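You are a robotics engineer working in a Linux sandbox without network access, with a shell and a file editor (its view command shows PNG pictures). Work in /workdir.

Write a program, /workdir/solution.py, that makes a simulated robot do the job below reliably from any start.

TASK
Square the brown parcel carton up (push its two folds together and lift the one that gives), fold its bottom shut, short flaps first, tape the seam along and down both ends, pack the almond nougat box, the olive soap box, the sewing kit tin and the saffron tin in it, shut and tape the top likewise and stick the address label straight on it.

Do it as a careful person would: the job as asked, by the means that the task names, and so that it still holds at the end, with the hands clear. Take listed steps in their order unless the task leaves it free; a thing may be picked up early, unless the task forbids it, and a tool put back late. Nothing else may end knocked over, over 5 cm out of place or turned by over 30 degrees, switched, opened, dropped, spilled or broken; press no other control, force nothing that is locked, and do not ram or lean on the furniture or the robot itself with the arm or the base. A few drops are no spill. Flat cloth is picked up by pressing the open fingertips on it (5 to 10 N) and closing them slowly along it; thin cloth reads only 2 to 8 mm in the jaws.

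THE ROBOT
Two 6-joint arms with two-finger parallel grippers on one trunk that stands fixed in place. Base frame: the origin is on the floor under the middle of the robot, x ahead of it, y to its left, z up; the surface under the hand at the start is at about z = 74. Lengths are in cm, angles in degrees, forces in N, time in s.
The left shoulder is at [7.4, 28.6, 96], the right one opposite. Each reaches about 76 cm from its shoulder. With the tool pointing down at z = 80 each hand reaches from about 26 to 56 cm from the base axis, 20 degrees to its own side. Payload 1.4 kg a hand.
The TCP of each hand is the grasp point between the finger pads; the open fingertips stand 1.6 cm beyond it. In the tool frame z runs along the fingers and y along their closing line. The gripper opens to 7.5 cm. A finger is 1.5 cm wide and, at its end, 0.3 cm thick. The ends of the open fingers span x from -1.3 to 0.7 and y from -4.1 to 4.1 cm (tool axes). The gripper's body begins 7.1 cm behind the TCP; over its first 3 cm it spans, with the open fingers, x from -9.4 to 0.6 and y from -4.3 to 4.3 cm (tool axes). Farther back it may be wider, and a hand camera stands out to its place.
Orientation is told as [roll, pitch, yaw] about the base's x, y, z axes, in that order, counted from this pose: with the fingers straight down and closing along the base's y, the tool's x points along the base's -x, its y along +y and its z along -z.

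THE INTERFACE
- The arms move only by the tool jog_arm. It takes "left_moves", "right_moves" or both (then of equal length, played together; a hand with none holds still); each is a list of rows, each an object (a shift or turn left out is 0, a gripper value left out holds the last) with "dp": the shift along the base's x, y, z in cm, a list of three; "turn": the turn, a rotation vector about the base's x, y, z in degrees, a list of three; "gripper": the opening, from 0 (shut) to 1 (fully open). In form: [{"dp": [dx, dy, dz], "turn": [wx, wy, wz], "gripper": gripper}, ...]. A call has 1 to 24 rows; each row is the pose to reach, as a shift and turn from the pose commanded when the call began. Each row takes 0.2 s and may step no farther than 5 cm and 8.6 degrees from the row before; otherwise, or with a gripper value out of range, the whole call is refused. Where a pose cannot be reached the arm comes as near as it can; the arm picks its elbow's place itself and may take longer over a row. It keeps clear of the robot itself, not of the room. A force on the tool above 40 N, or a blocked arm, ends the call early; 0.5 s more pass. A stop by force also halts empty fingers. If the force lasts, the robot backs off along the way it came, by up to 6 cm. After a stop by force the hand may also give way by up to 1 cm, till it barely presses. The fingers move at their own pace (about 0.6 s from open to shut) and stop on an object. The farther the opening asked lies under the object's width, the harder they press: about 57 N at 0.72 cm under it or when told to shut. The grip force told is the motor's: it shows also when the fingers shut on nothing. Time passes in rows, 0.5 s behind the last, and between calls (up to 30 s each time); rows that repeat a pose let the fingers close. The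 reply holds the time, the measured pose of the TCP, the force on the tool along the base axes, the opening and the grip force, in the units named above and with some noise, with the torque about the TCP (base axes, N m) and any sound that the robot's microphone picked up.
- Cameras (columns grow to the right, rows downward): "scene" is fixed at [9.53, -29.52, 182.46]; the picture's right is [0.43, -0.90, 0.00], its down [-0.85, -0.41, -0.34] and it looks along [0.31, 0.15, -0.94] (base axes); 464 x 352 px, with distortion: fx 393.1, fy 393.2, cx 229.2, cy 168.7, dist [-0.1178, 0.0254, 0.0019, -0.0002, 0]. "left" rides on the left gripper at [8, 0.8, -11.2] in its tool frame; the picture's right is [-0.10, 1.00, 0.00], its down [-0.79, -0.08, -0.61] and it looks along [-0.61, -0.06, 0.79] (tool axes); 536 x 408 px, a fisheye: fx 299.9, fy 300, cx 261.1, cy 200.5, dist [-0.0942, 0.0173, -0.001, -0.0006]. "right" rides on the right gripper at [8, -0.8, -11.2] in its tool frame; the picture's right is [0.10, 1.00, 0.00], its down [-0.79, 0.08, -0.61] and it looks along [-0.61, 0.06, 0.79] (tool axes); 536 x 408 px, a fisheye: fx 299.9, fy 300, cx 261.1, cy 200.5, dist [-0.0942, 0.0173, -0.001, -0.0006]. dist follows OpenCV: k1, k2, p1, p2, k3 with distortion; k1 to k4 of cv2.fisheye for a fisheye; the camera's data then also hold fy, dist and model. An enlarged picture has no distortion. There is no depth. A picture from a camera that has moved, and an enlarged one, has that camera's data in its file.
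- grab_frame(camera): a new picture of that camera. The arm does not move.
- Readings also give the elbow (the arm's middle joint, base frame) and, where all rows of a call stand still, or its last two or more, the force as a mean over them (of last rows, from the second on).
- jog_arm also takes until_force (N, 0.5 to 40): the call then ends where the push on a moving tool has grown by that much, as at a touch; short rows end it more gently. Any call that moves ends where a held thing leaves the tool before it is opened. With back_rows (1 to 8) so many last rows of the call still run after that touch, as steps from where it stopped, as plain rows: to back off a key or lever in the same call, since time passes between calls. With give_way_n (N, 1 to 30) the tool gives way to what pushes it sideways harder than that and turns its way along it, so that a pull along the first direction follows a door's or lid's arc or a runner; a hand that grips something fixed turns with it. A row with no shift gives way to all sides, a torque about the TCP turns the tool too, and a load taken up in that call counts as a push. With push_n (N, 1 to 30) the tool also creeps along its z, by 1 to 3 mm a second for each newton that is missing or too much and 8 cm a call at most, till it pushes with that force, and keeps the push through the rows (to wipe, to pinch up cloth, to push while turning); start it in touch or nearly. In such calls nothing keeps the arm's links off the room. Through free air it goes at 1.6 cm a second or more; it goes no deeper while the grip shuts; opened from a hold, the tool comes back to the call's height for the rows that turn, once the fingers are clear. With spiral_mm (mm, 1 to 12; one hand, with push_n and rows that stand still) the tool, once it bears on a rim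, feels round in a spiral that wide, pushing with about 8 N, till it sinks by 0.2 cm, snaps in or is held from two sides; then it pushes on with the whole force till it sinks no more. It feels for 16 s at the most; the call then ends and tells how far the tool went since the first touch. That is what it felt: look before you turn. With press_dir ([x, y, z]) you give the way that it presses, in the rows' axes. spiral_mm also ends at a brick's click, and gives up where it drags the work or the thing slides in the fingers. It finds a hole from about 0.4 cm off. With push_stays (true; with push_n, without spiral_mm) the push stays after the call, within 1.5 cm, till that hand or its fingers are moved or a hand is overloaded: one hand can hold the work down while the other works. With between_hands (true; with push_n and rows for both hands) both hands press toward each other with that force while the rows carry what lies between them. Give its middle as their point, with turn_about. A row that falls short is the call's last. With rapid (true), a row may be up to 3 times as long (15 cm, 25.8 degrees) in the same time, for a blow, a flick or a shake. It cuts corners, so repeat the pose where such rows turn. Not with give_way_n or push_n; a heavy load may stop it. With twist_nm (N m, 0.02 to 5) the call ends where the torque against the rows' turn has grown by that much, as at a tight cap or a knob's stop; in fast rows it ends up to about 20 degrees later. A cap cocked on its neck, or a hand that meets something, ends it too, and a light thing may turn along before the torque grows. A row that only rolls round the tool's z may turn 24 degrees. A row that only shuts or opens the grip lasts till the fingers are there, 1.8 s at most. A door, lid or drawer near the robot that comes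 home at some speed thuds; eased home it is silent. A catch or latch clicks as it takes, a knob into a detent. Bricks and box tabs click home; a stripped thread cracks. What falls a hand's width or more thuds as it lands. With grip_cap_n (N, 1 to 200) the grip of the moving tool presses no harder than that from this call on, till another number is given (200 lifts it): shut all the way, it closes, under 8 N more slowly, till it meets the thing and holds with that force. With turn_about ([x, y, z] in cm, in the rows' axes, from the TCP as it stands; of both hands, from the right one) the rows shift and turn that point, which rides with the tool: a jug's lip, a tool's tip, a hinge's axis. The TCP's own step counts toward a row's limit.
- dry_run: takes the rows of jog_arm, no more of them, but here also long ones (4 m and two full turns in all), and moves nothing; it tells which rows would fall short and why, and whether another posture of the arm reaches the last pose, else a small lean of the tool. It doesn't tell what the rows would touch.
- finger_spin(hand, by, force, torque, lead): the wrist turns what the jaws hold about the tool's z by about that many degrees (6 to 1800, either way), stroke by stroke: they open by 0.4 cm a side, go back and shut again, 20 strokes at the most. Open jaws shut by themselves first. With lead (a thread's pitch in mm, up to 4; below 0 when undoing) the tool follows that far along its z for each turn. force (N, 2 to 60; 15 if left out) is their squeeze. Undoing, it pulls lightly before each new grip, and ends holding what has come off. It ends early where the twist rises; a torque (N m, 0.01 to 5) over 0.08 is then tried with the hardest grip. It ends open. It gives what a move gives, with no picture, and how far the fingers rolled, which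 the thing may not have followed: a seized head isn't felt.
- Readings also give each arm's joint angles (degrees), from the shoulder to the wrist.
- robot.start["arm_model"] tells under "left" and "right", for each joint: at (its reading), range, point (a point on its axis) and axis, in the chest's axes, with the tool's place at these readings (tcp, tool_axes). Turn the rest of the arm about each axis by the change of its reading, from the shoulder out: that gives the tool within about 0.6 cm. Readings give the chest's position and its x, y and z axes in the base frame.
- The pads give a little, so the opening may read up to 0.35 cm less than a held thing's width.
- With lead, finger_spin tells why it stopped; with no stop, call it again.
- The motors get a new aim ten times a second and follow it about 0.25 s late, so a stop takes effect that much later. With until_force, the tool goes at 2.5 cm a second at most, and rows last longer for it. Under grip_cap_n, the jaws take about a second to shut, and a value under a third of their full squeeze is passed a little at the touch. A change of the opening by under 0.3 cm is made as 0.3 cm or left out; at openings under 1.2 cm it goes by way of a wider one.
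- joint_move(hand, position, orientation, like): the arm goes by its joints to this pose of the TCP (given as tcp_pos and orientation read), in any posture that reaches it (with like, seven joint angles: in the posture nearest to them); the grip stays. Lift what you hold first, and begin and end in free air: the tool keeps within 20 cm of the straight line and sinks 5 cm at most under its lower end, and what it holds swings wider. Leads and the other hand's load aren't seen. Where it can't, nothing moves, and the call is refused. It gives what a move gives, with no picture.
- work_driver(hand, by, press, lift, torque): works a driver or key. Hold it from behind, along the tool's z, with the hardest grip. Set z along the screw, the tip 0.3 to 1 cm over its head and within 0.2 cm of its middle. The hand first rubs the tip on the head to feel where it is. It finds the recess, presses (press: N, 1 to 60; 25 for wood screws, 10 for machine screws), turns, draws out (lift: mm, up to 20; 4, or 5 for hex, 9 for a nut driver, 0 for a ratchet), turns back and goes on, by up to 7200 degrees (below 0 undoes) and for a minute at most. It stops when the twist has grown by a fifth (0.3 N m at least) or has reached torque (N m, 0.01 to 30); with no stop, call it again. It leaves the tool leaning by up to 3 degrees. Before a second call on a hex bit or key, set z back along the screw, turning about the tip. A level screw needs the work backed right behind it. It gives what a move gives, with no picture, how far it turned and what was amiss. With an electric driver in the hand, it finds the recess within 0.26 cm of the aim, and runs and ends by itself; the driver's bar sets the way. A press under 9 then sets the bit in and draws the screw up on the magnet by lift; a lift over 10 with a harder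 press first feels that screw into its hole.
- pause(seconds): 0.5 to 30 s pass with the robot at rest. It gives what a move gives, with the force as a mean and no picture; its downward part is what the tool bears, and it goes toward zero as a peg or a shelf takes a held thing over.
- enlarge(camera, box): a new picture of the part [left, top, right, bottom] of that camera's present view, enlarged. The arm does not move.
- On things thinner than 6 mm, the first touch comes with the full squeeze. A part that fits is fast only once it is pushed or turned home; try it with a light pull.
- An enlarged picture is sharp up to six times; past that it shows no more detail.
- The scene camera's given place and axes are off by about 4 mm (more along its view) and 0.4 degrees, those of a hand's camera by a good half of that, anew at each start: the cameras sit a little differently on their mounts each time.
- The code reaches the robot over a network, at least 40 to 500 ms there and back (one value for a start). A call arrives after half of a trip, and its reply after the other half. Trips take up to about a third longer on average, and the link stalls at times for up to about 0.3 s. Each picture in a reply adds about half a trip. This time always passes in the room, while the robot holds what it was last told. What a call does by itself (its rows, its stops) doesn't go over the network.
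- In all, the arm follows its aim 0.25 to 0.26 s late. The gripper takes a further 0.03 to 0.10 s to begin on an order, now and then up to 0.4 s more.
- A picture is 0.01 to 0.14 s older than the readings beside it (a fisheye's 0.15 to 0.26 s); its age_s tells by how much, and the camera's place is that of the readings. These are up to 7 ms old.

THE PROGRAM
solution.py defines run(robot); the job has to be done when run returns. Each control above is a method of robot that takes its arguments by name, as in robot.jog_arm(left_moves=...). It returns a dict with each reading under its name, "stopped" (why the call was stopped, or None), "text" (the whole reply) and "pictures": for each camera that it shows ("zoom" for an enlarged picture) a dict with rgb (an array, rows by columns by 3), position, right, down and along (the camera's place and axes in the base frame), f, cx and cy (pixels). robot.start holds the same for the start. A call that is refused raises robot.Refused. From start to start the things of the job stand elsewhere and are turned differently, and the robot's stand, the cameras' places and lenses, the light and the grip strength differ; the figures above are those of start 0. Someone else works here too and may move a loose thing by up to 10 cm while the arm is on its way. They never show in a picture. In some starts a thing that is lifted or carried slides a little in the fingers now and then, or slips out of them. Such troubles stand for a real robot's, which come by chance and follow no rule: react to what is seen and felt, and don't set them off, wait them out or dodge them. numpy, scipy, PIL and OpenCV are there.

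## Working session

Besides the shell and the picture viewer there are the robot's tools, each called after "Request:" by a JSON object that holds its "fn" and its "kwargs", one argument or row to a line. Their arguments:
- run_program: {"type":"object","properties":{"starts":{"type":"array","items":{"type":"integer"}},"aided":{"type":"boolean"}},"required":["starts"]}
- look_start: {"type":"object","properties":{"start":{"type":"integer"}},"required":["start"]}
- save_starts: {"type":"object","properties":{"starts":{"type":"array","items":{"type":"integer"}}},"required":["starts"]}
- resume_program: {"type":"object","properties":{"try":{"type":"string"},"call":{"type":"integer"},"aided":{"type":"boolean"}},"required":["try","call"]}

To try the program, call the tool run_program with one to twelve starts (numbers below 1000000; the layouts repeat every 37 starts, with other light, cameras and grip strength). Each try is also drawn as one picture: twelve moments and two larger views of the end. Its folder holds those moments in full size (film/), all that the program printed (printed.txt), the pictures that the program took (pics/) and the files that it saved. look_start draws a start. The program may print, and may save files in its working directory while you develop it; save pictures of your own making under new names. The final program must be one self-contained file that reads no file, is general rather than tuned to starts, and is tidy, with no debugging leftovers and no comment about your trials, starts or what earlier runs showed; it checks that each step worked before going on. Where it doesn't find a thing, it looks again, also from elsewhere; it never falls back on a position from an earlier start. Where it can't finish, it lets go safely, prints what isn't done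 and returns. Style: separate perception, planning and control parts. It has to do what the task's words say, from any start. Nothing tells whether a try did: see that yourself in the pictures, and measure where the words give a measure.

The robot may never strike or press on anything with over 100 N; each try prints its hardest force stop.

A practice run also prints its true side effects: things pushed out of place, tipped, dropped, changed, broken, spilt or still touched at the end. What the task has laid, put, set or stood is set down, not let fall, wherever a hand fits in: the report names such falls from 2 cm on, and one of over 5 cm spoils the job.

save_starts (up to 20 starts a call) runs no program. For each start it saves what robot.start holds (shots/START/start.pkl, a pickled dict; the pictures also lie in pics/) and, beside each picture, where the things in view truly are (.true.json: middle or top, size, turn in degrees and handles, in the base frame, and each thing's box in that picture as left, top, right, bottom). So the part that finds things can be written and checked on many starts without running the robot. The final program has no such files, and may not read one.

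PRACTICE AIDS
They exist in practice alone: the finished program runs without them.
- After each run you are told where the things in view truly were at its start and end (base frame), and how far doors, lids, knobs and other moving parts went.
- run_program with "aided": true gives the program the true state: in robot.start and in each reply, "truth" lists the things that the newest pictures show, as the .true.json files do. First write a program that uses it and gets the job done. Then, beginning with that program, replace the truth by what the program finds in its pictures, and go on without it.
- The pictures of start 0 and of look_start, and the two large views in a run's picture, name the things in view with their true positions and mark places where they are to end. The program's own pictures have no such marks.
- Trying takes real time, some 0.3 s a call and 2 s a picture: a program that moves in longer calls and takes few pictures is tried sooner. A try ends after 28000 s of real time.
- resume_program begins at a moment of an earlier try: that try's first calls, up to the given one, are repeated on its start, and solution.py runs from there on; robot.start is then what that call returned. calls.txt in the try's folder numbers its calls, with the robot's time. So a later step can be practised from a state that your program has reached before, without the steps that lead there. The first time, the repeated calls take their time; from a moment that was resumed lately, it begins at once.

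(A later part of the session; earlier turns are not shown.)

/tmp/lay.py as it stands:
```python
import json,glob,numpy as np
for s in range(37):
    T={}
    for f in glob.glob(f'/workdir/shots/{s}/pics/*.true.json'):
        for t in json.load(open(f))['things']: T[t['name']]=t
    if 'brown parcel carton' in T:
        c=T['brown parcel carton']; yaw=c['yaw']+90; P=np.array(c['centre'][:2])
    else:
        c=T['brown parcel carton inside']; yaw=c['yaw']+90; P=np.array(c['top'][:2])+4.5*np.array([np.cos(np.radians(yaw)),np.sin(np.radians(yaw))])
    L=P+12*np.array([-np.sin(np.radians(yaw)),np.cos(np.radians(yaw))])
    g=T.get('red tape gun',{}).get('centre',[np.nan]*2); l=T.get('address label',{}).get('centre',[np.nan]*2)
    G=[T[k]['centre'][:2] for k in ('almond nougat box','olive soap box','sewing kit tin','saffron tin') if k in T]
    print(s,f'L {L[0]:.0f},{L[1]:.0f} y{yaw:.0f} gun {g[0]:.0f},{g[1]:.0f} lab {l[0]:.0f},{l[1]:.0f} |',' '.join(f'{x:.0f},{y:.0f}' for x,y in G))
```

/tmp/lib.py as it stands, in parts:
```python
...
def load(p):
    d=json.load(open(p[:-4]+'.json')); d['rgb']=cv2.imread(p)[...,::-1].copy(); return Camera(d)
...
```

```bash
cd /workdir; cat src/geom.py; cat src/dev0.py; cat mk.sh; cat res.py; cat mont.py
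```

```text
import math

import cv2
import numpy as np
from scipy import ndimage, optimize
from scipy.spatial.transform import Rotation

# ======================================================================================
# Geometry: poses are 4x4 matrices in the base frame, lengths in cm, angles in degrees
# ======================================================================================

TABLE = 74.0
EX, EY, EZ = np.eye(3)
TOOL_DOWN = np.diag([-1.0, 1.0, -1.0])
HANDS = ("left", "right")


def vec(*v):
    return np.array(v, float)


def unit(v):
    return np.asarray(v, float) / np.linalg.norm(v)


def sind(a):
    return np.sin(np.radians(a))


def cosd(a):
    return np.cos(np.radians(a))


def wrap(a, period=360.0):
    return (a + period / 2) % period - period / 2


def rot(axis, angle):
    return Rotation.from_rotvec(unit(axis) * angle, degrees=True).as_matrix()


def from_rotvec(w):
    return Rotation.from_rotvec(w, degrees=True).as_matrix()


def rotvec(R):
    return Rotation.from_matrix(R).as_rotvec(degrees=True)


def pose(p=(0, 0, 0), R=np.eye(3)):
    T = np.eye(4)
    T[:3, :3], T[:3, 3] = R, p
    return T


def inv(T):
    return pose(-T[:3, :3].T @ T[:3, 3], T[:3, :3].T)


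def apply(T, points):
    return np.asarray(points, float) @ T[:3, :3].T + T[:3, 3]


def shifted(T, d):
    return pose(T[:3, 3] + np.asarray(d, float), T[:3, :3])


def turn_about(point, axis, angle):
    R = rot(axis, angle)
    return pose(np.asarray(point, float) - R @ np.asarray(point, float), R)


def blend(A, B, s):
    w = rotvec(B[:3, :3] @ A[:3, :3].T)
    return pose(A[:3, 3] + s * (B[:3, 3] - A[:3, 3]), from_rotvec(s * w) @ A[:3, :3])


def apart(A, B):
    """Distance and angle between two poses."""
    return np.linalg.norm(A[:3, 3] - B[:3, 3]), np.linalg.norm(rotvec(B[:3, :3] @ A[:3, :3].T))


def tool_axes(z, y):
    """Tool orientation with the fingers along z, closing as nearly along y as they can."""
    z = unit(z)
    y = unit(np.asarray(y, float) - z * (z @ np.asarray(y, float)))
    return np.column_stack([np.cross(y, z), y, z])


def down(yaw=0.0, lean=0.0, side=0.0):
    """Fingers down at this yaw; lean swings them away from the camera's side, side to the left."""
    return rot(EZ, yaw) @ rot(EX, side) @ rot(EY, -lean) @ TOOL_DOWN


def yaw_of(v):
    return math.degrees(math.atan2(v[1], v[0]))


def heading(yaw):
    return vec(cosd(yaw), sind(yaw), 0.0)


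# ======================================================================================
# Arm kinematics. Joints: base yaw, shoulder, elbow, wrist pitch, wrist yaw, roll
# ======================================================================================

ARM_FOOT = {"left": vec(6, 30, 96), "right": vec(6, -30, 96)}
MIRROR = {"left": -1.0, "right": 1.0}
JOINT_LOW = vec(-148, -88, 2, -88, 2, -118)
JOINT_HIGH = vec(173, 118, 175, 88, 178, 118)
SHOULDER_OUT, UPPER_ARM, FOREARM, WRIST_LINK = 2.0, 26.4, (24.5, 6.0), 7.4
WRIST_TO_TCP = vec(4.4, 0.0, 16.63)
FLANGE_AXES = np.array([[0.0, 0, 1], [0, 1, 0], [-1, 0, 0]])


def arm_frames(hand, q):
    """Frames at the foot, shoulder, elbow, wrist pitch joint, wrist centre and TCP."""
    m = MIRROR[hand]
    foot = pose(ARM_FOOT[hand], rot(EZ, m * q[0]))
    shoulder = foot @ pose((SHOULDER_OUT, 0, 0), rot(EY, q[1]))
    elbow = shoulder @ pose((0, 0, UPPER_ARM), rot(EY, q[2] - 90))
    pitch = elbow @ pose((FOREARM[0], 0, FOREARM[1]), rot(EY, q[3]))
    wrist = pitch @ pose((WRIST_LINK, 0, 0), rot(EZ, -m * (q[4] - 90)))
    tcp = wrist @ pose(R=rot(EX, m * q[5]) @ FLANGE_AXES) @ pose(WRIST_TO_TCP)
    return foot, shoulder, elbow, pitch, wrist, tcp


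def joints_for(hand, T):
    """Elbow-up joint angles for a TCP pose and their least distance to a limit (below 0: out of reach)."""
    m = MIRROR[hand]
    w = T[:3, 3] - T[:3, :3] @ WRIST_TO_TCP - ARM_FOOT[hand]
    a = math.atan2(w[1], w[0])
    c, s = math.cos(a), math.sin(a)
    R = np.array([[c, s, 0], [-s, c, 0], [0, 0, 1]]) @ T[:3, :3]
    z = R[:, 2]
    swing = math.asin(max(-1.0, min(1.0, z[1])))
    phi = math.atan2(-z[2], z[0])
    if phi < -math.pi / 2:
        phi += 2 * math.pi
    up = vec(math.sin(phi), 0, math.cos(phi))
    roll = math.atan2(R[:, 1] @ up, -R[:, 0] @ up)
    r = math.hypot(w[0], w[1]) - SHOULDER_OUT - WRIST_LINK * math.cos(phi)
    h = w[2] + WRIST_LINK * math.sin(phi)
    fore, d = math.hypot(*FOREARM), math.hypot(r, h)
    spare = UPPER_ARM + fore - d
    bend = math.acos(max(-1.0, min(1.0, (d * d - UPPER_ARM ** 2 - fore ** 2) / (2 * UPPER_ARM * fore))))
    q2 = math.atan2(r, h) - math.atan2(fore * math.sin(bend), UPPER_ARM + fore * math.cos(bend))
    q3 = bend + math.atan2(FOREARM[1], FOREARM[0])
    q = np.degrees([m * a, q2, q3, phi - q2 - q3 + math.pi / 2, math.pi / 2 - m * swing, m * roll])
    return q, min(np.min(q - JOINT_LOW), np.min(JOINT_HIGH - q), spare * 6.0)


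def reach(hand, T):
    return joints_for(hand, T)[1]


JOINT_STIFFNESS = vec(80, 80, 80, 10, 10, 10)


def jacobian(hand, q):
    """Maps joint turns (rad) to the TCP's shift (m) and turn (rad)."""
    m = MIRROR[hand]
    foot, shoulder, elbow, pitch, wrist, tcp = arm_frames(hand, q)
    joints = [(foot, m * EZ), (shoulder, EY), (elbow, EY), (pitch, EY), (wrist, -m * EZ), (wrist, m * EX)]
    J = np.zeros((6, 6))
    for i, (T, a) in enumerate(joints):
        J[3:, i] = T[:3, :3] @ a
        J[:3, i] = np.cross(J[3:, i], tcp[:3, 3] - T[:3, 3]) / 100
    return J


def pressing(hand, T, force, point=None):
    """The pose to command so that the soft arm stands at T while it exerts this force at a point."""
    q = joints_for(hand, T)[0]
    lever = np.zeros(3) if point is None else (np.asarray(point, float) - T[:3, 3]) / 100
    torques = jacobian(hand, q).T @ np.concatenate([force, np.cross(lever, force)])
    return arm_frames(hand, q + np.degrees(torques / JOINT_STIFFNESS))[-1] @ inv(arm_frames(hand, q)[-1]) @ T




def joint_path(hand, A, B, count=12):
    """Poses from A to B along which every joint turns steadily."""
    qa, qb = joints_for(hand, A)[0], joints_for(hand, B)[0]
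    return [arm_frames(hand, qa + (qb - qa) * k / count)[-1] for k in range(1, count)] + [B]
class Camera:
    """A picture with its camera model."""

    def __init__(self, data):
        self.rgb = np.asarray(data["rgb"], np.uint8) if "rgb" in data else None
        self.T = pose(data["position"], Rotation.from_matrix(
            np.column_stack([data["right"], data["down"], data["along"]])).as_matrix())
        self.f = vec(data["f"], data.get("fy", data["f"]))
        self.c = vec(data["cx"], data["cy"])
        self.dist = np.array(data.get("dist", [0.0] * 5), float)
        self.fisheye = data.get("model") == "fisheye"

    def project(self, points):
        p = apply(inv(self.T), points)
        k = self.dist
        if self.fisheye:
            r = np.maximum(np.hypot(p[..., 0], p[..., 1]), 1e-9)
            t = np.minimum(np.arctan2(r, p[..., 2]), 1.6)
            t2 = t * t
            xy = p[..., :2] * (t * (1 + t2 * (k[0] + t2 * (k[1] + t2 * (k[2] + t2 * k[3])))) / r)[..., None]
        else:
            z = np.maximum(p[..., 2], 1e-3)
            x, y = p[..., 0] / z, p[..., 1] / z
            r2 = np.minimum(x * x + y * y, 1.5)
            s = 1 + r2 * (k[0] + r2 * (k[1] + r2 * k[4]))
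            xy = np.stack([x * s + 2 * k[2] * x * y + k[3] * (r2 + 2 * x * x),
                           y * s + k[2] * (r2 + 2 * y * y) + 2 * k[3] * x * y], -1)
        return xy * self.f + self.c

    def rays(self, pixels):
        pixels = np.asarray(pixels, float)
        xy = (pixels - self.c) / self.f
        k = self.dist
        if self.fisheye:
            r = np.maximum(np.linalg.norm(xy, axis=-1), 1e-9)
            t = r.copy()
            for _ in range(12):
                t2 = t * t
                t = np.minimum(r / (1 + t2 * (k[0] + t2 * (k[1] + t2 * (k[2] + t2 * k[3])))), 1.6)
            d = np.concatenate([xy * (np.sin(t) / r)[..., None], np.cos(t)[..., None]], -1)
        else:
            K = np.eye(3)
            xy = cv2.undistortPoints(xy.reshape(-1, 1, 2), K, k).reshape(xy.shape)
            d = np.concatenate([xy, np.ones_like(xy[..., :1])], -1)
            d /= np.linalg.norm(d, axis=-1, keepdims=True)
        return d @ self.T[:3, :3].T

    def on_plane(self, pixels, z):
        d = self.rays(pixels)
        return self.T[:3, 3] + d * ((z - self.T[2, 3]) / d[..., 2])[..., None]


class Arms:
    def __init__(self, robot):
        self.robot = robot
        self.state = robot.start
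        self.aim = {h: self.at(h) for h in HANDS}
        self.n = 0
        self.log = []

    def at(self, hand):
        R = Rotation.from_euler("xyz", self.state[hand + "_orientation"], degrees=True).as_matrix()
        return pose(self.state[hand + "_tcp_pos"], R @ TOOL_DOWN)

    def q(self, hand):
        return np.delete(np.array(self.state[hand + "_joint angles"], float), 2)

    def force(self, hand):
        return np.array(self.state[hand + "_ft_force"], float)

    def call(self, name, **args):
        reply = getattr(self.robot, name)(**args)
        self.n += 1
        self.state = {**self.state, **reply}
        return reply

    def look(self, cam):
        return Camera(self.call("grab_frame", camera=cam)["pictures"][cam])

    def zoom(self, cam, box):
        return Camera(self.call("enlarge", camera=cam, box=[int(b) for b in box])["pictures"]["zoom"])

    def zoom_at(self, P, r):
        if not hasattr(self, 'scene'): self.scene = self.look('scene')
        s = self.scene
        u, v = s.project(np.array(P, float))
        k = r * s.f[0] / np.linalg.norm(np.array(P) - s.T[:3, 3])
        return self.zoom("scene", [max(0, u - k), max(0, v - k * .76), min(464, u + k), min(352, v + k * .76)])

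    def move(self, left=None, right=None, step=3.0, turn=7.0, grip=None, hold=0, **opts):
        """Play way points (a pose or a list of poses per hand) in step with each other."""
        ways = {h: [w] if isinstance(w, np.ndarray) else list(w) for h, w in zip(HANDS, (left, right)) if w is not None}
        count = max(len(w) for w in ways.values())
        rows = {h: [] for h in ways}
        last = {h: self.aim[h] for h in ways}
        for i in range(count):
            goal = {h: w[min(i, len(w) - 1)] for h, w in ways.items()}
            n = max(1, *(math.ceil(max(d / step, a / turn) - 1e-6) for d, a in (apart(last[h], goal[h]) for h in ways)))
            for h in ways:
                rows[h] += [blend(last[h], goal[h], (k + 1) / n) for k in range(n)]
            last = goal
        for h in ways:
            rows[h] += [last[h]] * hold
            m = min(reach(h, T) for T in rows[h])
            if m < 0: print("  !! out of reach", h, round(m, 1), [np.round(joints_for(h, T)[0]) for T in rows[h] if reach(h, T) == m][0])
        total = len(next(iter(rows.values())))
        for k in range(0, total, 24):
            args = {}
            for h in ways:
                A = self.aim[h]
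                args[h + "_moves"] = [dict(dp=(T[:3, 3] - A[:3, 3]).tolist(), turn=rotvec(T[:3, :3] @ A[:3, :3].T).tolist(),
                                           **({} if not grip or h not in grip else {"gripper": float(grip[h]) / 7.5}))
                                      for T in rows[h][k:k + 24]]
            t0 = self.state["time_s"]
            reply = self.call("jog_arm", **args, **opts)
            nr = len(next(iter(args.values())))
            if not reply["stopped"] and reply["time_s"] - t0 < 0.2 * nr + 0.45: print("  !! SHORT call", self.n, nr, round(reply["time_s"] - t0, 1))
            if reply["stopped"]:
                print("  stopped:", self.n, reply["stopped"])
                for h in ways:
                    self.aim[h] = self.at(h)
                return reply["stopped"]
            for h in ways:
                self.aim[h] = rows[h][k:k + 24][-1]
            self.log.append((self.n, dict(self.aim), {k: v for k, v in self.state.items() if k not in ("pictures", "text", "arm_model")}))
            import pickle; pickle.dump(self.log, open("log.pkl", "wb"))
        return None

    def go(self, hand, T, grip=None, **opts):
        return self.move(**{hand: T}, grip=None if grip is None else {hand: grip}, **opts)

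    def grip(self, hand, w, **opts):
        return self.go(hand, self.aim[hand], grip=w, **opts)

    def show(self, tag="", hands=HANDS):
        s = f"[{self.n}] {tag}"
        for h in hands:
            T, A = self.at(h), self.aim[h]
            s += f" | {h[0]} {np.round(T[:3, 3], 1)} e{np.round(T[:3, 3] - A[:3, 3], 1)} r{np.round(rotvec(T[:3, :3] @ A[:3, :3].T), 0)} F{np.round(self.force(h), 0)} o{self.state[h + '_opening']}"
        print(s)

    def truth(self):
        return {t["name"].replace("brown parcel carton ", ""): t for t in self.state.get("truth", [])}


np.set_printoptions(suppress=True, linewidth=200)


def angles(a, tag=""):
    T = a.truth()
    print(f"[{a.n}] {tag}", {k.replace(" flap", "").replace("bottom", "b").replace("top", "t"): t["now"] for k, t in T.items() if "now" in t and (abs(t["now"]) > 3 and "back wall" not in k)},
          T.get("inside", {}).get("top"), T.get("inside", {}).get("yaw"))


def tip(p, R):
    """TCP pose that puts the fingertip at p."""
    return pose(np.array(p, float) - R @ vec(-0.3, 0, 1.6), R)


def P(h, p, R, F=(0, 0, 0)):
    return pressing(h, tip(p, R), np.array(F, float), p)


def play(a, W, **o):
    return a.move(left=[w[0] for w in W], right=[w[1] for w in W], **{'hold': 1, **o})


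def rep(a, tag='', cam='scene'):
    a.show(tag)
    a.look(cam)
    angles(a)


def side_axes(h, phi, beta=32, cam=-1):
    s = -MIRROR[h]
    z = vec(sind(beta) * cosd(phi), -s * cosd(beta), -sind(beta) * sind(phi))
    x = cam * vec(-cosd(beta) * cosd(phi), -s * sind(beta), cosd(beta) * sind(phi))
    return np.column_stack([x, np.cross(z, x), z])


def begin(robot):
    a = Arms(robot)
    if 'AIM0' in globals():
        a.n = N0
        if AIM0: a.aim = {h: np.array(T) for h, T in AIM0.items()}
    return a


def hzoom(a, hand, p, r):
    T = a.at(hand); m = MIRROR[hand]
    C = T @ pose((8, -.8 * m, -11.2), np.array([[.1 * m, 1, 0], [-.79, .08 * m, -.61], [-.61, .06 * m, .79]]).T)
    c = Camera(dict(position=C[:3, 3], right=C[:3, 0], down=C[:3, 1], along=C[:3, 2], f=300, cx=261, cy=200, dist=[-.0942, .0173, -.001, -.0006], model='fisheye'))
    u, v = c.project(np.array(p, float)); k = max(45, r * 300 / np.linalg.norm(np.array(p) - C[:3, 3]))
    return a.zoom(hand, [max(0, u - k), max(0, v - k * .76), min(536, u + k), min(408, v + k * .76)])


def dry(a, **ways):
    args = {h + "_moves": [dict(dp=(T[:3, 3] - a.aim[h][:3, 3]).tolist(), turn=rotvec(T[:3, :3] @ a.aim[h][:3, :3].T).tolist()) for T in w] for h, w in ways.items()}
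    r = a.robot.dry_run(**args); a.n += 1
    print('dry:', r['text'][:600])
#!/bin/bash
# experiment build: geom + dev0 + stdin
cat /workdir/src/geom.py /workdir/src/dev0.py "$@" - > /workdir/solution.py
python3 -m py_compile /workdir/solution.py
import sys,glob,pickle
# res.py run call -> prints code that restores the commanded poses
run=sorted(glob.glob(f'/workdir/runs/{sys.argv[1]}*'))[-1]; n=int(sys.argv[2])
L=[e for e in pickle.load(open(run+'/log.pkl','rb')) if e[0]<=n]
print(f"N0={n}\nAIM0=",{h:T.round(6).tolist() for h,T in L[-1][1].items()} if L else None)
import sys,glob,cv2,numpy as np
# mont.py run pattern cols scale [first last]
run=sorted(glob.glob(f'/workdir/runs/*{sys.argv[1]}*'))[-1] if sys.argv[1]!='-' else sorted(glob.glob('/workdir/runs/*'))[-1]
fs=sorted(f for p in sys.argv[2].split(',') for f in glob.glob(f'{run}/{p}'))
cols=int(sys.argv[3]); sc=float(sys.argv[4])
if len(sys.argv)>5: fs=eval('fs['+sys.argv[5]+']') if ':' in sys.argv[5] else [fs[int(i)] for i in sys.argv[5].split(',')]
W,H=int(464*sc),int(352*sc)
ims=[]
for f in fs:
    im=cv2.resize(cv2.imread(f),(W,H),interpolation=cv2.INTER_CUBIC if sc>1 else cv2.INTER_AREA)
    cv2.putText(im,f.split('/')[-1][:-4],(3,14),0,0.5,(0,255,255),1); ims.append(im)
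while len(ims)%cols: ims.append(np.zeros((H,W,3),np.uint8))
cv2.imwrite('/workdir/v/m.png',np.vstack([np.hstack(ims[i:i+cols]) for i in range(0,len(ims),cols)]))
print(run,len(fs))
```

```bash
cd /workdir; for f in e_tip e_square e_up e_flap e_gun; do echo "=== $f"; cat src/$f.py; done; for r in 050 052 055 056 057 058; do echo "=== run $r"; awk '/^def run/{p=1} p' runs/${r}_start7/solution.py; done
```

```text
=== e_tip
def side(h, c, half, phi, F, beta=32, yaw=0, cam=-1):
    s = -MIRROR[h]; Z = rot(EZ, yaw)
    p = np.array(c, float) + Z @ vec(0, s * half, 0)
    R = Z @ side_axes(h, phi, beta, cam)
    return pressing(h, pose(p - R @ vec(.5 if cam>0 else -1.0, 0, 1.6), R), Z @ vec(0, -s * F, 0), p)

def both(c, phi, F, half=12.35, **k):
    return side('left', c, half, phi, F, **k), side('right', c, half, phi, F, **k)

def jgo(a, left=None, right=None, **o):
    W={h:joint_path(h,a.aim[h],T) for h,T in (('left',left),('right',right)) if T is not None}
    return a.move(**W,**{'turn':8.3,'step':4.5,**o})

def walls(a):
    T=a.truth(); return {k:(T[k]['centre'],T[k].get('now'),T[k].get('tilt')) for k in ('left wall','right wall','back wall','front wall') if k in T}
=== e_square
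def put(R, local, p):
    return pose(np.array(p, float) - R @ np.array(local, float), R)

def gap(a):
    return np.linalg.norm(apply(a.at('left'),(0,0,1.6))-apply(a.at('right'),(0,0,1.6)))

def sq(X,YL,YE,t,f,dn=0,side=None):
    L=vec(X,YL+(YE-YL)*np.clip((t-50)/45,0,1),74); c=L+vec(0,-24-17*cosd(t),17*sind(t)+.5); e=unit(c-L)
    R=down(0,8+min(t,100)*.1,np.interp(t,(0,50,100,130,170),(0,5,-35,-35,-10)) if side is None else side)
    return P('left',L+.4*EY+np.interp(t,(35,50),(0,1.3))*EZ,down(0,8,-22-np.clip(t-30,0,70)*.4),f*e-np.interp(t,(30,40),(1.5,0))*EZ),pressing('right',put(R,(-.3,.6,0),c),-f*e-dn*EZ,c)

def square(a, L0, yaw0, X, YL, YE):
    u0=heading(yaw0-90)
    R0=down(yaw0,8,0)
    hi=lambda h: pose(np.r_[a.at(h)[:2,3],max(94,a.at(h)[2,3])],a.at(h)[:3,:3])
    a.move(left=[hi('left'),tip(L0-1.5*u0+16*EZ,R0),tip(L0-1.5*u0+6*EZ,R0)],right=[hi('right'),tip(L0+42*u0+16*EZ,R0),tip(L0+42*u0+6*EZ,R0)],grip={'left':0,'right':0},hold=1,step=4)
    a.move(left=tip(L0-1.5*u0-.5*EZ,R0),right=tip(L0+42*u0-.5*EZ,R0),hold=1,step=1.5)
    H=7
    def flat(s,f,h,lean):
        yaw=yaw0*(1-s); L=L0+s*(vec(X,YL,74)-L0); e=unit(heading(yaw-90)*41+h*EZ)
        return P('left',L-.4*e,down(yaw,8,-lean),f*e-2*EZ),P('right',L+41.5*e,down(yaw,8,0),-f*e)
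    play(a,[flat(0,0,0,0),flat(0,8,0,0),flat(0,8,H,0)]+[flat(s,8,H,22*s*s) for s in (.25,.5,.75,1)],step=1.5)
    g0=gap(a); f0=8
    for f in (11,14,17,20,23,26,29,32,35):
        play(a,[flat(1,f,H,22)],step=1.5,hold=1); g=gap(a); print(f,round(g-g0,2),end='; ')
        if g<g0-.6: break
        g0=g
    rep(a,'pushed')
    play(a,[sq(X,YL,YE,t,f) for t,f in ((27,min(f,20)),(33,10),(40,6),(50,4))]+[sq(X,YL,YE,t,3 if t<90 else 1.5,np.interp(t,(80,100),(0,3))) for t in range(55,101,5)],step=2); rep(a,'100')

def start_truth(a):
    T=a.truth()
    c=T['inside']; yaw=c['yaw']+90
    L=np.r_[c['top'][:2],74]+4.5*heading(yaw)+12*heading(yaw+90)
    return L,yaw,T['red tape gun']['centre'][1]
=== e_up
def standup(a, c, Xf, Yf, names=('left bottom flap','right bottom flap'), cap=12, shear=0):
    # c: centre of lying tube
    depth=2.0; zp=81.0; L0=68
    xe=c[0]-5.05-8.5
    ys={'left':c[1]+12.2+shear,'right':c[1]-12.2+shear}
    G={h:pose((xe+depth,ys[h],zp),down(0,L0)) for h in HANDS}
    back={h:G[h]@pose((0,0,-4.8)) for h in HANDS}
    up={h:shifted(back[h],(0,0,12)) for h in HANDS}
    a.move(**{h:shifted(a.aim[h],(0,0,max(0,97-a.aim[h][2,3]))) for h in HANDS},step=4)
    jgo(a,up['left'],up['right'],grip={'left':5,'right':5})
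    a.move(left=back['left'],right=back['right'],hold=2); rep(a,'back'); a.look('left'); a.look('right')
    a.move(left=G['left'],right=G['right'],step=1.5,hold=1); a.show('in')
    a.move(left=G['left'],right=G['right'],grip={'left':0,'right':0},hold=6,grip_cap_n=cap); rep(a,'pinched')
    r0=vec(-(27.1-depth),0,zp-74)
    def at(t):
        r=rot(EY,t)@r0
        s=min(1,t/60)
        xend=Xf-8.7+(rot(EY,60)@r0)[0]
        x=(xe+depth)*(1-s)+xend*s if t<=60 else Xf-8.7+r[0]
        return [pose((x,(c[1]+shear)*(1-s)+Yf*s-MIRROR[h]*12.2,74+r[2]),down(0,L0-min(t,60))) for h in HANDS]
    for ts in ((5,10,15,20,25,30),(35,40,45,50,55,60),(65,70,75,80,85,90)):
        play(a,[at(t) for t in ts],step=1.5); rep(a,f'tilt {ts[-1]}')
=== e_flap
C=vec(40.5,-3,92.4)
def sf(h,t,r=6,x=-2.5,side=25,F=0):
    s=-MIRROR[h]
    p=C+vec(x,s*(12.2-r*sind(t)+.5*cosd(t)),r*cosd(t)+.4*sind(t))
    return P(h,p,down(0,12,-s*side),-F*vec(0,s*cosd(t),sind(t)))
def lf(h,t,r=6.5,F=0,y=0):
    s=-1 if h=='left' else 1
    p=C+vec(s*(8.7-r*sind(t)+.8*cosd(t)),y-MIRROR[h]*1.0,.4+r*cosd(t)+.4*sind(t))
    return P(h,p,down(0,10 if h=='left' else 25,MIRROR[h]*38),-F*vec(s*cosd(t),0,sind(t)))
def sg(h,t,r=6,F=0,lean=20):
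    s=-MIRROR[h]
    p=C+vec(0,s*(12.2-r*sind(t)+.7*cosd(t)),r*cosd(t)+.4*sind(t))
    return P(h,p,down(-90*s,lean),-F*vec(0,s*cosd(t),sind(t)))
def lg(h,t,r=5.8,F=0,y=0):
    s=-1 if h=='left' else 1
    p=C+vec(s*(8.7-r*sind(t)+.8*cosd(t)),y,.4+r*cosd(t)+.4*sind(t))
    return P(h,p,down(0,5 if h=='left' else 25-t/6,MIRROR[h]*40),-F*vec(s*cosd(t),0,sind(t)))
def hold(y,z,F=0,lean=35):
    return P('right',C+vec(0,y,z),down(90,lean),-F*EZ)
=== e_gun
ROLLER=vec(14.1,-5.1,0); COM=vec(2,0,0)
def gun_at(r,t,g):
    X=-cosd(g)*EZ-sind(g)*t; Y=-cosd(g)*t+sind(g)*EZ
    return pose(r,np.column_stack([X,Y,np.cross(X,Y)]))@pose(-ROLLER)
def loaded(h,T,loads):
    q=joints_for(h,T)[0]; w=np.zeros(6)
    for F,p in loads: w+=np.r_[F,np.cross((p-T[:3,3])/100,F)]
    return arm_frames(h,q+np.degrees(jacobian(h,q).T@w/JOINT_STIFFNESS))[-1]@inv(arm_frames(h,q)[-1])@T
def gtruth(a,tag=''):
    t=a.truth().get('red tape gun'); print(tag,{k:v for k,v in t.items() if k not in('name','box')} if t else None)
GF=pose((-4.5,-1.7,0),down(180))
def gcmd(G,F=(0,0,0),g=GF):
    return loaded('left',G@g,[(vec(0,0,4),apply(G,COM)),(np.array(F,float),apply(G,ROLLER))])
def grep(a,tag,g=GF):
    G=a.at('left')@inv(g); 
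    print(f'[{a.n}]',tag,'roller',np.round(apply(G,ROLLER),1),'X',np.round(G[:3,0],2),'F',a.state['left_ft_force'],'M',a.state['left_wrist_torque'],a.state['left_opening'],a.state.get('sound',''))
def gun_true(a):
    t=a.truth()['red tape gun']; c=np.array(t['centre']); m=np.array(t['handles'][0])
    Y=a.at('left')[:3,1]; d=c-m
    n=unit(np.cross(d,Y)); X=rot(n,-math.degrees(math.atan2(1.7,9.4)))@unit(d)
    return pose(c,np.column_stack([X,np.cross(n,X),n]))
def gun_at2(r,g):
    return gun_at(np.array(r,float),-EY,g)
g57=np.array([[0.9377, 0.1003, 0.3328, -12.7132], [-0.0946, 0.995, -0.0336, -1.6697], [-0.3345, 0.0, 0.9424, -0.622], [0.0, 0.0, 0.0, 1.0]])
g57[:3,:3]=Rotation.from_matrix(g57[:3,:3]).as_matrix()
=== run 050
def run(robot):
    a=begin(robot)
    L0,yaw0,gy=start_truth(a); X=49.5; YL=min(gy-15,13); YE=min(gy-24.5,12)
    square(a,L0,yaw0,X,YL,YE)
    A=a.aim['left']
    a.move(left=[shifted(A,(0,4,2)),shifted(A,(-2,9,10)),pose((34,YE+22,96),down(0,0,-20))],hold=0)
    a.move(right=[sq(X,YE,YE,t,0,3)[1] for t in range(105,156,5)],step=2,hold=2); rep(a,'155')
    a.move(right=[sq(X,YE,YE,t,0,0)[1] for t in range(150,79,-10)],step=2,hold=1)
    a.move(right=shifted(a.aim['right'],(-5,-8,6)),hold=1); rep(a,'off')
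    T=a.truth(); c=(np.array(T['left wall']['centre'])+np.array(T['right wall']['centre']))/2; print(c)
    standup(a,c,40,-3,shear=.3)
    a.move(left=a.aim['left'],right=a.aim['right'],grip={'left':3,'right':3},hold=3); rep(a,'open')
=== run 052
def run(robot):
    a=begin(robot)
    depth=2; zp=81; L0=68; Xf=38; Yf=-3; x0=37.65; y0=-4.05; TH=70
    r0=vec(-(27.1-depth),0,zp-74)
    def at(t,dz=0):
        r=rot(EY,t)@r0
        s=min(1,t/TH)
        xend=Xf-8.7+(rot(EY,TH)@r0)[0]
        x=x0*(1-s)+xend*s if t<=TH else Xf-8.7+r[0]
        return [pose((x,y0*(1-s)+Yf*s-MIRROR[h]*12.2,74+r[2]+dz),down(0,L0-min(t,TH))) for h in HANDS]
    play(a,[at(t) for t in range(5,TH+1,5)],step=2); rep(a,'70')
    a.move(left=a.aim['left'],right=a.aim['right'],grip={'left':0,'right':0},hold=3,grip_cap_n=2); print(a.state['left_gripper_force'])
    play(a,[at(t,-.8) for t in range(TH,91,4)],step=1.5); rep(a,'90')
    a.move(left=a.aim['left'],right=a.aim['right'],grip={'left':3,'right':3},hold=3); rep(a,'open')
    T=a.truth(); print({k:t['centre'] for k,t in T.items() if 'wall' in k or 'flap' in k})
=== run 055
def run(robot):
    a=begin(robot)
    import time
    jgo(a,*[shifted(sg(h,40,7,lean=30),(0,0,1)) for h in HANDS])
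    def fold(t1,n=0):
        play(a,[[sg(h,t,5.5,F=6*(t>65)) for h in HANDS] for t in range(60,t1+1,10)],step=3,hold=2); rep(a,f'to {t1}')
        t=time.time()
        for i in range(n): a.call('pause',seconds=30)
        if n: a.look('scene'); angles(a,f'held {time.time()-t:.0f}')
        play(a,[[sg(h,t) for h in HANDS] for t in range(t1,49,-20)],step=3,hold=1); a.look('scene'); angles(a,'back')
    fold(130); fold(150); fold(150,1); fold(150,2)
=== run 056
def run(robot):
    a=begin(robot)
    up=lambda T,z=6: shifted(T,(0,0,z))
    a.move(**{h:pose(a.aim[h][:3,3]+vec(0,-3*MIRROR[h],8),down(90*MIRROR[h],45)) for h in HANDS})
    jgo(a,up(lg('left',-20),5),up(lg('right',-20),4.5))
    play(a,[[lg(h,-20) for h in HANDS]]); rep(a,'at long')
    play(a,[[lg(h,t,F=2+t/25) for h in HANDS] for t in range(0,46,9)],step=2); rep(a,'45')
    play(a,[[lg(h,t,F=2+t/16) for h in HANDS] for t in range(54,91,9)],step=2,hold=5); rep(a,'90')
    play(a,[[lg(h,t) for h in HANDS] for t in (70,50,30,15)],step=3,hold=0)
    a.move(left=shifted(a.aim['left'],(0,14,5)),right=shifted(a.aim['right'],(0,-8,5))); rep(a,'off')
    jgo(a,None,hold(-6,8),grip={'right':7.5}); rep(a,'above')
    a.move(right=hold(-6,3,6),step=1.5); a.move(right=hold(-6,.8,12),grip={'right':4.5},step=1,hold=3); rep(a,'held'); a.look('right')
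    a.move(right=hold(-6,.8,17),step=1,hold=3); rep(a,'held')
=== run 057
def run(robot):
    a=begin(robot)
    g=vec(39.4,24.8,76.9)
    jgo(a,pose(g+12*EZ,down(0,0)),None,grip={'left':6},grip_cap_n=200)
    a.move(left=pose(g,down(0,0)),hold=2); a.show('at',['left'])
    a.grip('left',0,hold=5,grip_cap_n=10); print(a.state['left_opening'],a.state['left_gripper_force'])
    def G(z,lean,x=39.4): return pressing('left',pose((x,24.8,z),down(0,lean)),vec(0,0,np.interp(z,(90,100),(2,4))))
    def r(t): a.look('scene'); a.show(t,['left']); gtruth(a)
    a.move(left=[G(82,0),G(90,5)],step=1.5,hold=1); r('90')
    a.move(left=[G(97,10),G(103,20)],step=1.5,hold=1); r('103')
    a.move(left=[G(106,50)],step=1.5,turn=4,hold=3); r('50'); a.look('left')
    a.move(left=[G(108,85)],step=1.5,turn=4,hold=3); r('85'); a.look('left')
    a.grip('left',0,hold=3,grip_cap_n=200); r('clamped')
=== run 058
def run(robot):
    a=begin(robot); a.look('scene')
    G=gun_true(a); g=inv(G)@a.at('left'); print(np.round(G,2)); print('g=',np.round(g,4).tolist())
    def st(tag,z=True):
        a.look('scene'); 
        try: G=gun_true(a); print('  true roller',np.round(apply(G,ROLLER),1),np.round(G[:3,0],2))
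        except KeyError: pass
        grep(a,tag,g); angles(a)
        if z: a.look('right')
    cmd=lambda r,ga,F=(0,0,0): gcmd(gun_at2(r,ga),F,g)
    a.move(left=cmd((40.6,14,88),-4),hold=2); st('near',False)
    a.move(left=cmd((40.6,10.25,88),-4,(0,-4,0)),step=1,hold=3); st('wall',False); a.zoom_at((40,10,90),12)
    a.move(left=cmd((40.6,10.25,92.5),-4,(0,-4,0)),step=.7,hold=1); st('up')
    W=[cmd((40.6,9+1.25*cosd(u),92.9+1.25*sind(u)),-4+u/9,(0,-4*cosd(u)-2*sind(u),-5*sind(u))) for u in (0,30,60,90)]
    a.move(left=W+[cmd((40.5,0,94.15),8,(0,-2,-6))],step=.8,hold=1); st('top'); a.zoom_at((40,5,93),12)
```

View /workdir/start0/pics/000_scene.png

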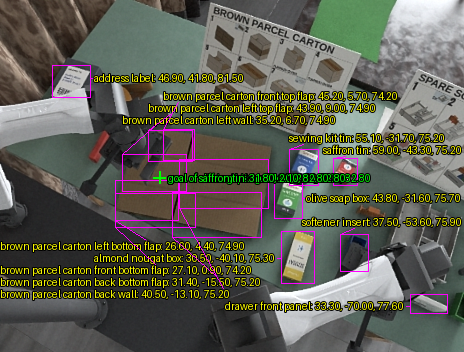

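```bash
cd /workdir; ls v; ls runs; ls runs/058_start7 runs/058_start7/pics; cat runs/058_start7/printed.txt; for r in 059 060 061; do echo "=== run $r"; awk '/^def run/{p=1} p' runs/${r}_start7/solution.py; cat runs/${r}_start7/printed.txt; done
```

```text
004_start20.png
004_start7.png
m.png
m0.png
m1.png
m12.png
m18.png
m6.png
s0.png
003_start7
004_start20
004_start7
005_start7
006_start7
007_start7
008_start7
009_start7
010_start7
011_start7
012_start7
013_start7
014_start7
015_start7
016_start7
017_start7
018_start7
019_start7
020_start7
021_start7
022_start7
023_start7
024_start7
025_start7
026_start7
027_start7
028_start10
028_start27
028_start32
029_start7
030_start10
031_start10
032_start7
033_start7
034_start7
035_start7
036_start7
037_start7
038_start7
039_start7
040_start10
041_start32
041_start7
042_start7
043_start7
044_start7
045_start7
046_start7
047_start7
048_start7
049_start7
050_start7
051_start7
052_start7
053_start7
054_start7
055_start7
056_start7
057_start7
058_start7
059_start7
060_start7
061_start7
runs/058_start7:
calls.txt
film
film.png
log.pkl
pics
printed.txt
solution.py

runs/058_start7/pics:
163_scene.json
163_scene.png
164_scene.json
164_scene.png
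166_scene.json
166_scene.png
168_scene.json
168_scene.png
169_scene.json
169_scene.png
170_zoom.json
170_zoom.png
172_scene.json
172_scene.png
173_right.json
173_right.png
175_scene.json
175_scene.png
176_right.json
176_right.png
177_zoom.json
177_zoom.png
[[ 0.23 -0.02  0.97 42.9 ]
 [ 0.09  1.    0.   27.4 ]
 [-0.97  0.09  0.23 95.5 ]
 [ 0.    0.    0.    1.  ]]
g= [[0.9377, 0.1003, 0.3328, -12.7132], [-0.0946, 0.995, -0.0336, -1.6697], [-0.3345, 0.0, 0.9424, -0.622], [0.0, 0.0, 0.0, 1.0]]
  true roller [40.8 14.3 88. ] [ 0.01 -0.07 -1.  ]
[128] near roller [40.7 13.7 87.9] X [ 0.01 -0.08 -1.  ] F [-1.3, 0.9, -5.7] M [-0.06, 0.01, -0.02] 2.19 
[128]  {'right b': 99.6, 'right wall': 88.0, 'back b': 90.5, 'front b': 90.5, 'left b': 98.8} [40.4, -3.1, 92.1] -92.0
  true roller [41.3 10.1 88.7] [ 0.01 -0.08 -1.  ]
[130] wall roller [41.2  8.8 88.7] X [ 0.01 -0.11 -0.99] F [-0.3, 4.5, -6.3] M [0.77, -0.15, -0.04] 2.19 
[130]  {'right b': 99.6, 'right wall': 88.0, 'back b': 90.5, 'front b': 90.5, 'left b': 98.8} [40.4, -3.1, 92.1] -92.0
  true roller [40.9  5.  94.9] [ 0.02 -0.2  -0.98]
[134] up roller [40.6  4.  95. ] X [ 0.02 -0.21 -0.98] F [0.1, 1.2, -4.6] M [0.15, 0.12, 0.02] 2.19 
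[134]  {'right b': 99.6, 'right wall': 88.0, 'back b': 90.5, 'front b': 90.5, 'left b': 98.8} [40.4, -3.1, 92.1] -92.0
  true roller [40.8 -2.5 94.1] [ 0.   0.1 -1. ]
[137] top roller [39.9 -3.8 93.7] X [-0.02  0.06 -1.  ] F [-0.6, 2.8, -2.4] M [-0.08, -0.05, 0.01] 2.19 
[137]  {'right b': 99.6, 'right wall': 88.0, 'back b': 90.5, 'front b': 90.5, 'left b': 98.8} [40.4, -3.1, 92.1] -92.0
=== run 059
def run(robot):
    a=begin(robot); g=g57
    cmd=lambda r,ga,F=(0,0,0): gcmd(gun_at2(r,ga),F,g)
    hzoom(a,'right',(40.5,0,94),8)
    a.move(left=cmd((40.5,-1,99),8),step=1,hold=3); grep(a,'lift',g); print(a.state['text'][-300:])
    hzoom(a,'right',(40.5,0,95),8); a.zoom_at((40,3,93),12)
    a.move(left=cmd((40.5,8,102),0),step=1,hold=3); grep(a,'back',g)
    hzoom(a,'right',(40.5,4,95),8); a.zoom_at((40,3,93),12)
  !! out of reach left -6.8 [ 58.  32.  14.  74. 146.  26.]
  !! SHORT call 141 11 2.1
[141] lift roller [39.7 -1.8 97.3] X [-0.02  0.12 -0.99] F [0.7, -1.0, -2.5] M [-0.2, 0.06, -0.05] 2.19 
ng: 5.53
right_gripper_force: 2.0
right_joint angles: [22.0, 17.6, 0.0, 93.4, 54.5, 59.2, -63.4]
right_elbow: [15.3, -26.31, 121.2]
left joints allow a turn about the tool's z of: [0.0, -90.0]
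chest position: [-0.02, 0.01, 95.99]
chest axes: [[1.0, 0.0, 0.0001], [0.0, 1.0, 0.0], [-0.0001, 0.0, 1.0]]
  !! out of reach left -4.3 [ 57.  31.  14.  74. 145.  25.]
[145] back roller [ 40.1   7.  100.5] X [-0.01 -0.02 -1.  ] F [0.7, -2.4, -2.2] M [-0.12, -0.02, 0.02] 2.19 
=== run 060
def run(robot):
    a=begin(robot); g=g57
    def st(tag):
        a.look('scene'); 
        try: G=gun_true(a); print('  true roller',np.round(apply(G,ROLLER),1),np.round(G[:3,0],2))
        except KeyError: pass
        grep(a,tag,g)
    cmd=lambda r,ga,F=(0,0,0): gcmd(gun_at2(r,ga),F,g)
    for ga,F in ((-4,4),(-30,4)):
        a.move(left=cmd((40.3,13,85.5),ga),hold=0)
        a.move(left=cmd((40.3,10.25,85.5),ga,(0,-F,0)),step=1,hold=3); st('wall')
        a.move(left=cmd((40.3,10.25,88.5),ga,(0,-F,0)),step=.7,hold=1); st('up')
        a.move(left=cmd((40.3,13,90),ga),step=1,hold=1); st('off'); a.zoom_at((40,11,88),9)
  true roller [40.5 10.1 86.1] [-0.   -0.08 -1.  ]
[131] wall roller [40.6  8.8 86.2] X [ 0.01 -0.11 -0.99] F [0.3, 3.5, -4.8] M [0.83, -0.05, -0.06] 2.19 
  true roller [40.6 10.1 88.8] [ 0.01 -0.08 -1.  ]
[133] up roller [40.5  8.8 88.8] X [ 0.01 -0.11 -0.99] F [0.1, 4.3, -5.2] M [0.81, -0.09, -0.03] 2.19 
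  true roller [40.4 13.6 89.8] [ 0.   -0.05 -1.  ]
[135] off roller [40.3 12.9 89.7] X [-0.01 -0.07 -1.  ] F [-2.2, -0.4, -9.1] M [-0.05, -0.09, 0.02] 2.19 
  true roller [40.4 10.3 86.1] [-0.   -0.53 -0.85]
[140] wall roller [40.1  9.5 86.1] X [-0.   -0.52 -0.86] F [1.4, 4.2, -2.8] M [0.83, 0.02, -0.01] 2.19 
  true roller [40.1 10.3 88.4] [-0.01 -0.53 -0.85]
[142] up roller [40.   9.5 88.4] X [-0.01 -0.52 -0.86] F [0.9, 0.9, -5.3] M [0.88, -0.05, 0.07] 2.19 
  true roller [40.2 13.2 90.2] [-0.01 -0.52 -0.86]
[144] off roller [40.3 13.  89.9] X [-0.   -0.5  -0.87] F [-0.9, -1.1, -5.3] M [0.23, -0.02, 0.07] 2.19 
=== run 061
def run(robot):
    a=begin(robot); g=g57
    def st(tag):
        a.look('scene'); 
        try: G=gun_true(a); print('  true roller',np.round(apply(G,ROLLER),1),np.round(G[:3,0],2))
        except KeyError: pass
        grep(a,tag,g)
    cmd=lambda r,ga,F=(0,0,0): gcmd(gun_at2(r,ga),F,g)
    for ga,F in ((-4,7),(-35,8),(-65,8)):
        a.move(left=cmd((40.3,13,87),ga),hold=0)
        a.move(left=cmd((40.3,10.25,87),ga,(0,-F,0)),step=1,hold=3); st('wall')
        a.move(left=cmd((40.3,10.25,89.5),ga,(0,-F,0)),step=.7,hold=1); st('up')
        a.move(left=cmd((40.3,12.5,91),ga),step=1,hold=1); a.zoom_at((40,11,89),9)
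  stopped: 130 stopped in row 13 (left hand): the arm was blocked; the commanded pose is now the measured one
  true roller [37.8 12.4 84.9] [-0.07 -0.01 -1.  ]
[131] wall roller [37.2 11.6 84.7] X [-0.08 -0.02 -1.  ] F [0.7, -0.7, -2.6] M [-0.03, -0.08, 0.0] 2.19 
  true roller [43.5 -3.6 97.9] [ 0.1  -0.4  -0.91]
[133] up roller [43.  -5.  98.6] X [ 0.09 -0.42 -0.9 ] F [-0.6, 1.5, -5.4] M [0.27, 0.14, 0.05] 2.19 
  true roller [39.   1.6 95.8] [-0.03 -0.79 -0.61]
[139] wall roller [38.1  0.5 96. ] X [-0.05 -0.78 -0.62] F [1.7, 0.1, -2.7] M [0.45, -0.1, 0.11] 2.19 
  true roller [38.1  1.2 97.4] [-0.06 -0.79 -0.6 ]
[141] up roller [37.4  0.2 97.7] X [-0.08 -0.78 -0.62] F [0.1, 0.4, -4.4] M [0.44, -0.08, 0.03] 2.19 
  true roller [38.9  5.8 95.4] [-0.04 -0.99 -0.17]
[146] wall roller [37.5  4.6 95.3] X [-0.07 -0.98 -0.2 ] F [0.4, 0.3, -4.0] M [0.59, 0.01, 0.01] 2.19 
  true roller [38.8  5.6 97.6] [-0.04 -0.98 -0.18]
[148] up roller [37.4  4.5 97.8] X [-0.07 -0.98 -0.2 ] F [-0.7, -0.1, -0.9] M [0.53, 0.06, 0.09] 2.19 
```

```bash
cd /workdir; python3 -c "
import json
d=json.load(open('shots/7/pics/000_scene.true.json'))
for t in (d if isinstance(d,list) else d.get('things',d)): print(t)
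"; python3 /tmp/lay.py | head -45
```

```text
{'name': 'brown parcel carton', 'centre': [46.0, 4.5, 74.2], 'size': [24.0, 10.1, 0.4], 'yaw': -90.0, 'tilt': 0, 'foot_top_z': [74.0, 74.3]}
{'name': 'almond nougat box', 'centre': [60.4, -43.7, 75.3], 'size': [5.0, 12.5, 2.6], 'yaw': -1.0, 'tilt': 0, 'foot_top_z': [74.0, 76.6], 'box': [332, 180, 379, 219]}
{'name': 'brown parcel carton inside', 'top': [41.5, 4.5, 82.8], 'size': [22.8, 15.8], 'yaw': -90.0}
{'name': 'olive soap box', 'centre': [39.0, -31.2, 75.7], 'size': [5.4, 8.5, 3.4], 'yaw': -88.0, 'tilt': 0, 'foot_top_z': [74.0, 77.4], 'box': [266, 218, 298, 255]}
{'name': 'sewing kit tin', 'centre': [51.2, -30.5, 75.2], 'size': [5.6, 9.2, 2.4], 'yaw': -71.0, 'tilt': 0, 'foot_top_z': [74.0, 76.4], 'box': [289, 183, 314, 218]}
{'name': 'saffron tin', 'centre': [36.4, -46.7, 75.2], 'size': [4.6, 6.6, 2.4], 'yaw': -98.0, 'tilt': 0, 'foot_top_z': [74.0, 76.4], 'box': [309, 261, 336, 289]}
{'name': 'address label', 'centre': [50.5, 42.5, 81.5], 'size': [7.6, 11.4, 0.0], 'yaw': -90.0, 'tilt': 0, 'foot_top_z': [81.4, 81.6], 'box': [79, 47, 122, 86]}
{'name': 'drawer front panel', 'centre': [38.3, -70.0, 77.6], 'size': [19.0, 2.4, 7.2], 'yaw': -90.0, 'tilt': 0, 'foot_top_z': [74.0, 81.2]}
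{'name': 'softener insert', 'centre': [42.5, -53.6, 75.9], 'size': [4.3, 9.0, 3.8], 'yaw': -87.0, 'tilt': 0, 'foot_top_z': [74.0, 77.8], 'box': [339, 252, 372, 289]}
{'name': 'label feeder', 'centre': [53.1, 42.5, 77.7], 'size': [12.0, 11.8, 7.5], 'yaw': -90.0, 'tilt': 0, 'foot_top_z': [74.0, 81.5], 'box': [81, 37, 138, 92]}
{'name': 'liquid detergent gate', 'centre': [55.0, -54.0, 76.8], 'size': [6.9, 1.6, 5.6], 'yaw': -85.0, 'tilt': 0, 'foot_top_z': [74.0, 79.6], 'box': [364, 225, 392, 243]}
{'name': 'red tape gun', 'centre': [49.4, 26.5, 76.9], 'size': [30.7, 12.5, 5.8], 'yaw': 0.0, 'tilt': 0, 'foot_top_z': [74.0, 79.8], 'handles': [[40.0, 24.8, 76.9]], 'box': [112, 68, 187, 146]}
{'name': 'soap drawer body', 'centre': [54.6, -70.0, 76.4], 'size': [17.0, 20.7, 4.8], 'yaw': -90.0, 'tilt': 0, 'foot_top_z': [74.0, 78.8], 'box': [381, 218, 468, 301]}
{'name': 'bleach insert', 'centre': [41.5, -85.9, 75.9], 'size': [4.3, 6.6, 3.8], 'yaw': -94.0, 'tilt': 0, 'foot_top_z': [74.0, 77.8], 'box': [441, 324, 466, 354]}
{'name': 'brown parcel carton left bottom flap', 'centre': [37.0, 8.0, 74.9], 'handles': [[33.5, 5.3, 75.0]], 'moves': 'turns', 'axis': [0.0, -1.0, 0.03], 'pivot': [41.3, 8.0, 74.9], 'now': 0.0, 'shut_open': [90.0, 0.0], 'box': [136, 142, 197, 195]}
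{'name': 'brown parcel carton left wall', 'centre': [46.0, 8.0, 74.9], 'moves': 'turns', 'axis': [-1.0, 0.0, 0.0], 'pivot': [46.0, -0.5, 75.0], 'now': 2.0, 'shut_open': [90.0, 0.0], 'box': [153, 117, 216, 171]}
0 L 33,15 y15 gun nan,nan lab 47,42 | 30,-40 44,-32 55,-32 59,-43
1 L 38,11 y3 gun 47,22 lab 58,37 | 44,-51 39,-35 59,-41 58,-27
2 L 41,26 y0 gun 44,36 lab 46,52 | 35,-33 27,-21 47,-31 58,-33
3 L 41,21 y24 gun nan,nan lab 58,49 | 51,-40 47,-28 59,-26 70,-40
4 L 38,5 y-16 gun 40,15 lab 50,32 | 47,-53 35,-49 25,-43 54,-36
5 L 47,19 y-5 gun 51,30 lab 51,46 | 46,-35 33,-28 64,-33 64,-13
6 L 48,11 y11 gun 48,22 lab 37,37 | 35,-40 58,-48 51,-37 30,-30
7 L 46,16 y0 gun 49,26 lab 50,42 | 60,-44 39,-31 51,-30 36,-47
8 L 48,9 y-8 gun 55,18 lab 56,33 | 46,-52 50,-40 69,-39 66,-28
9 L 43,10 y4 gun 48,20 lab 47,39 | 34,-50 53,-49 41,-36 62,-42
10 L 50,22 y0 gun 42,32 lab 42,49 | 34,-35 30,-22 45,-25 56,-37
11 L 45,6 y-6 gun 47,16 lab 47,32 | 38,-53 36,-40 60,-44 57,-53
12 L 43,11 y7 gun 45,21 lab 39,36 | 33,-49 35,-37 63,-33 46,-44
13 L 39,22 y5 gun 41,31 lab 42,48 | 30,-38 37,-25 54,-27 42,-37
14 L 39,27 y-4 gun nan,nan lab 44,52 | 31,-30 28,-19 44,-23 55,-34
15 L 32,12 y23 gun 43,22 lab 56,37 | 32,-47 36,-34 54,-36 47,-48
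16 L 47,17 y-19 gun 46,31 lab 46,49 | 38,-38 29,-24 58,-12 57,-32
17 L 45,7 y11 gun 60,19 lab 62,38 | 46,-45 61,-38 69,-50 70,-26
18 L 36,22 y0 gun 39,32 lab 40,48 | 30,-35 35,-27 54,-27 44,-38
19 L 38,21 y-2 gun 40,31 lab 51,47 | 27,-38 32,-24 56,-34 44,-34
20 L 38,22 y1 gun nan,nan lab 54,47 | 34,-38 33,-24 48,-28 54,-39
21 L 35,17 y5 gun 52,26 lab 42,43 | 48,-33 34,-30 70,-31 62,-45
22 L 36,12 y8 gun 36,22 lab 33,36 | 22,-51 35,-35 56,-34 42,-46
23 L 51,19 y0 gun 52,27 lab 40,43 | 51,-31 38,-41 35,-22 63,-40
24 L 32,21 y2 gun 46,31 lab 50,46 | 36,-38 26,-26 50,-22 50,-38
25 L 32,12 y4 gun 43,26 lab 40,42 | 54,-30 36,-37 56,-43 27,-35
26 L 52,11 y-18 gun 41,22 lab 39,38 | 34,-48 34,-36 56,-38 46,-42
27 L 41,12 y0 gun 44,22 lab 46,38 | 57,-49 29,-37 57,-34 43,-42
28 L 45,15 y3 gun nan,nan lab 57,42 | 49,-41 38,-30 56,-32 65,-41
29 L 36,7 y13 gun 46,16 lab 37,32 | 31,-47 50,-51 55,-38 45,-39
30 L 51,16 y0 gun 54,26 lab 56,42 | 42,-43 44,-31 69,-36 60,-40
31 L 57,4 y-14 gun 52,16 lab 41,34 | 38,-52 42,-41 53,-41 64,-48
32 L 42,17 y-3 gun 45,26 lab 48,41 | 36,-39 32,-30 48,-36 58,-48
33 L 36,22 y0 gun 39,32 lab 40,48 | 30,-35 44,-38 41,-26 54,-36
34 L 34,19 y-1 gun 38,27 lab 35,42 | 33,-43 34,-35 50,-30 54,-43
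35 L 54,23 y-19 gun nan,nan lab 53,54 | 50,-33 43,-21 64,-19 62,-28
36 L 29,4 y27 gun 46,16 lab 37,33 | 28,-41 40,-52 58,-36 57,-58
```

```bash
cd /workdir; ls runs/003_start7/pics runs/004_start7/pics runs/004_start20/pics pics | head -80
```

```text
pics:

runs/003_start7/pics:
000_left.json
000_left.png
000_right.json
000_right.png
000_scene.json
000_scene.png

runs/004_start20/pics:
000_left.json
000_left.png
000_right.json
000_right.png
000_scene.json
000_scene.png
001_zoom.json
001_zoom.png
002_zoom.json
002_zoom.png
003_zoom.json
003_zoom.png
004_zoom.json
004_zoom.png
005_zoom.json
005_zoom.png
006_zoom.json
006_zoom.png

runs/004_start7/pics:
000_left.json
000_left.png
000_right.json
000_right.png
000_scene.json
000_scene.png
001_zoom.json
001_zoom.png
002_zoom.json
002_zoom.png
003_zoom.json
003_zoom.png
004_zoom.json
004_zoom.png
005_zoom.json
005_zoom.png
006_zoom.json
006_zoom.png
```

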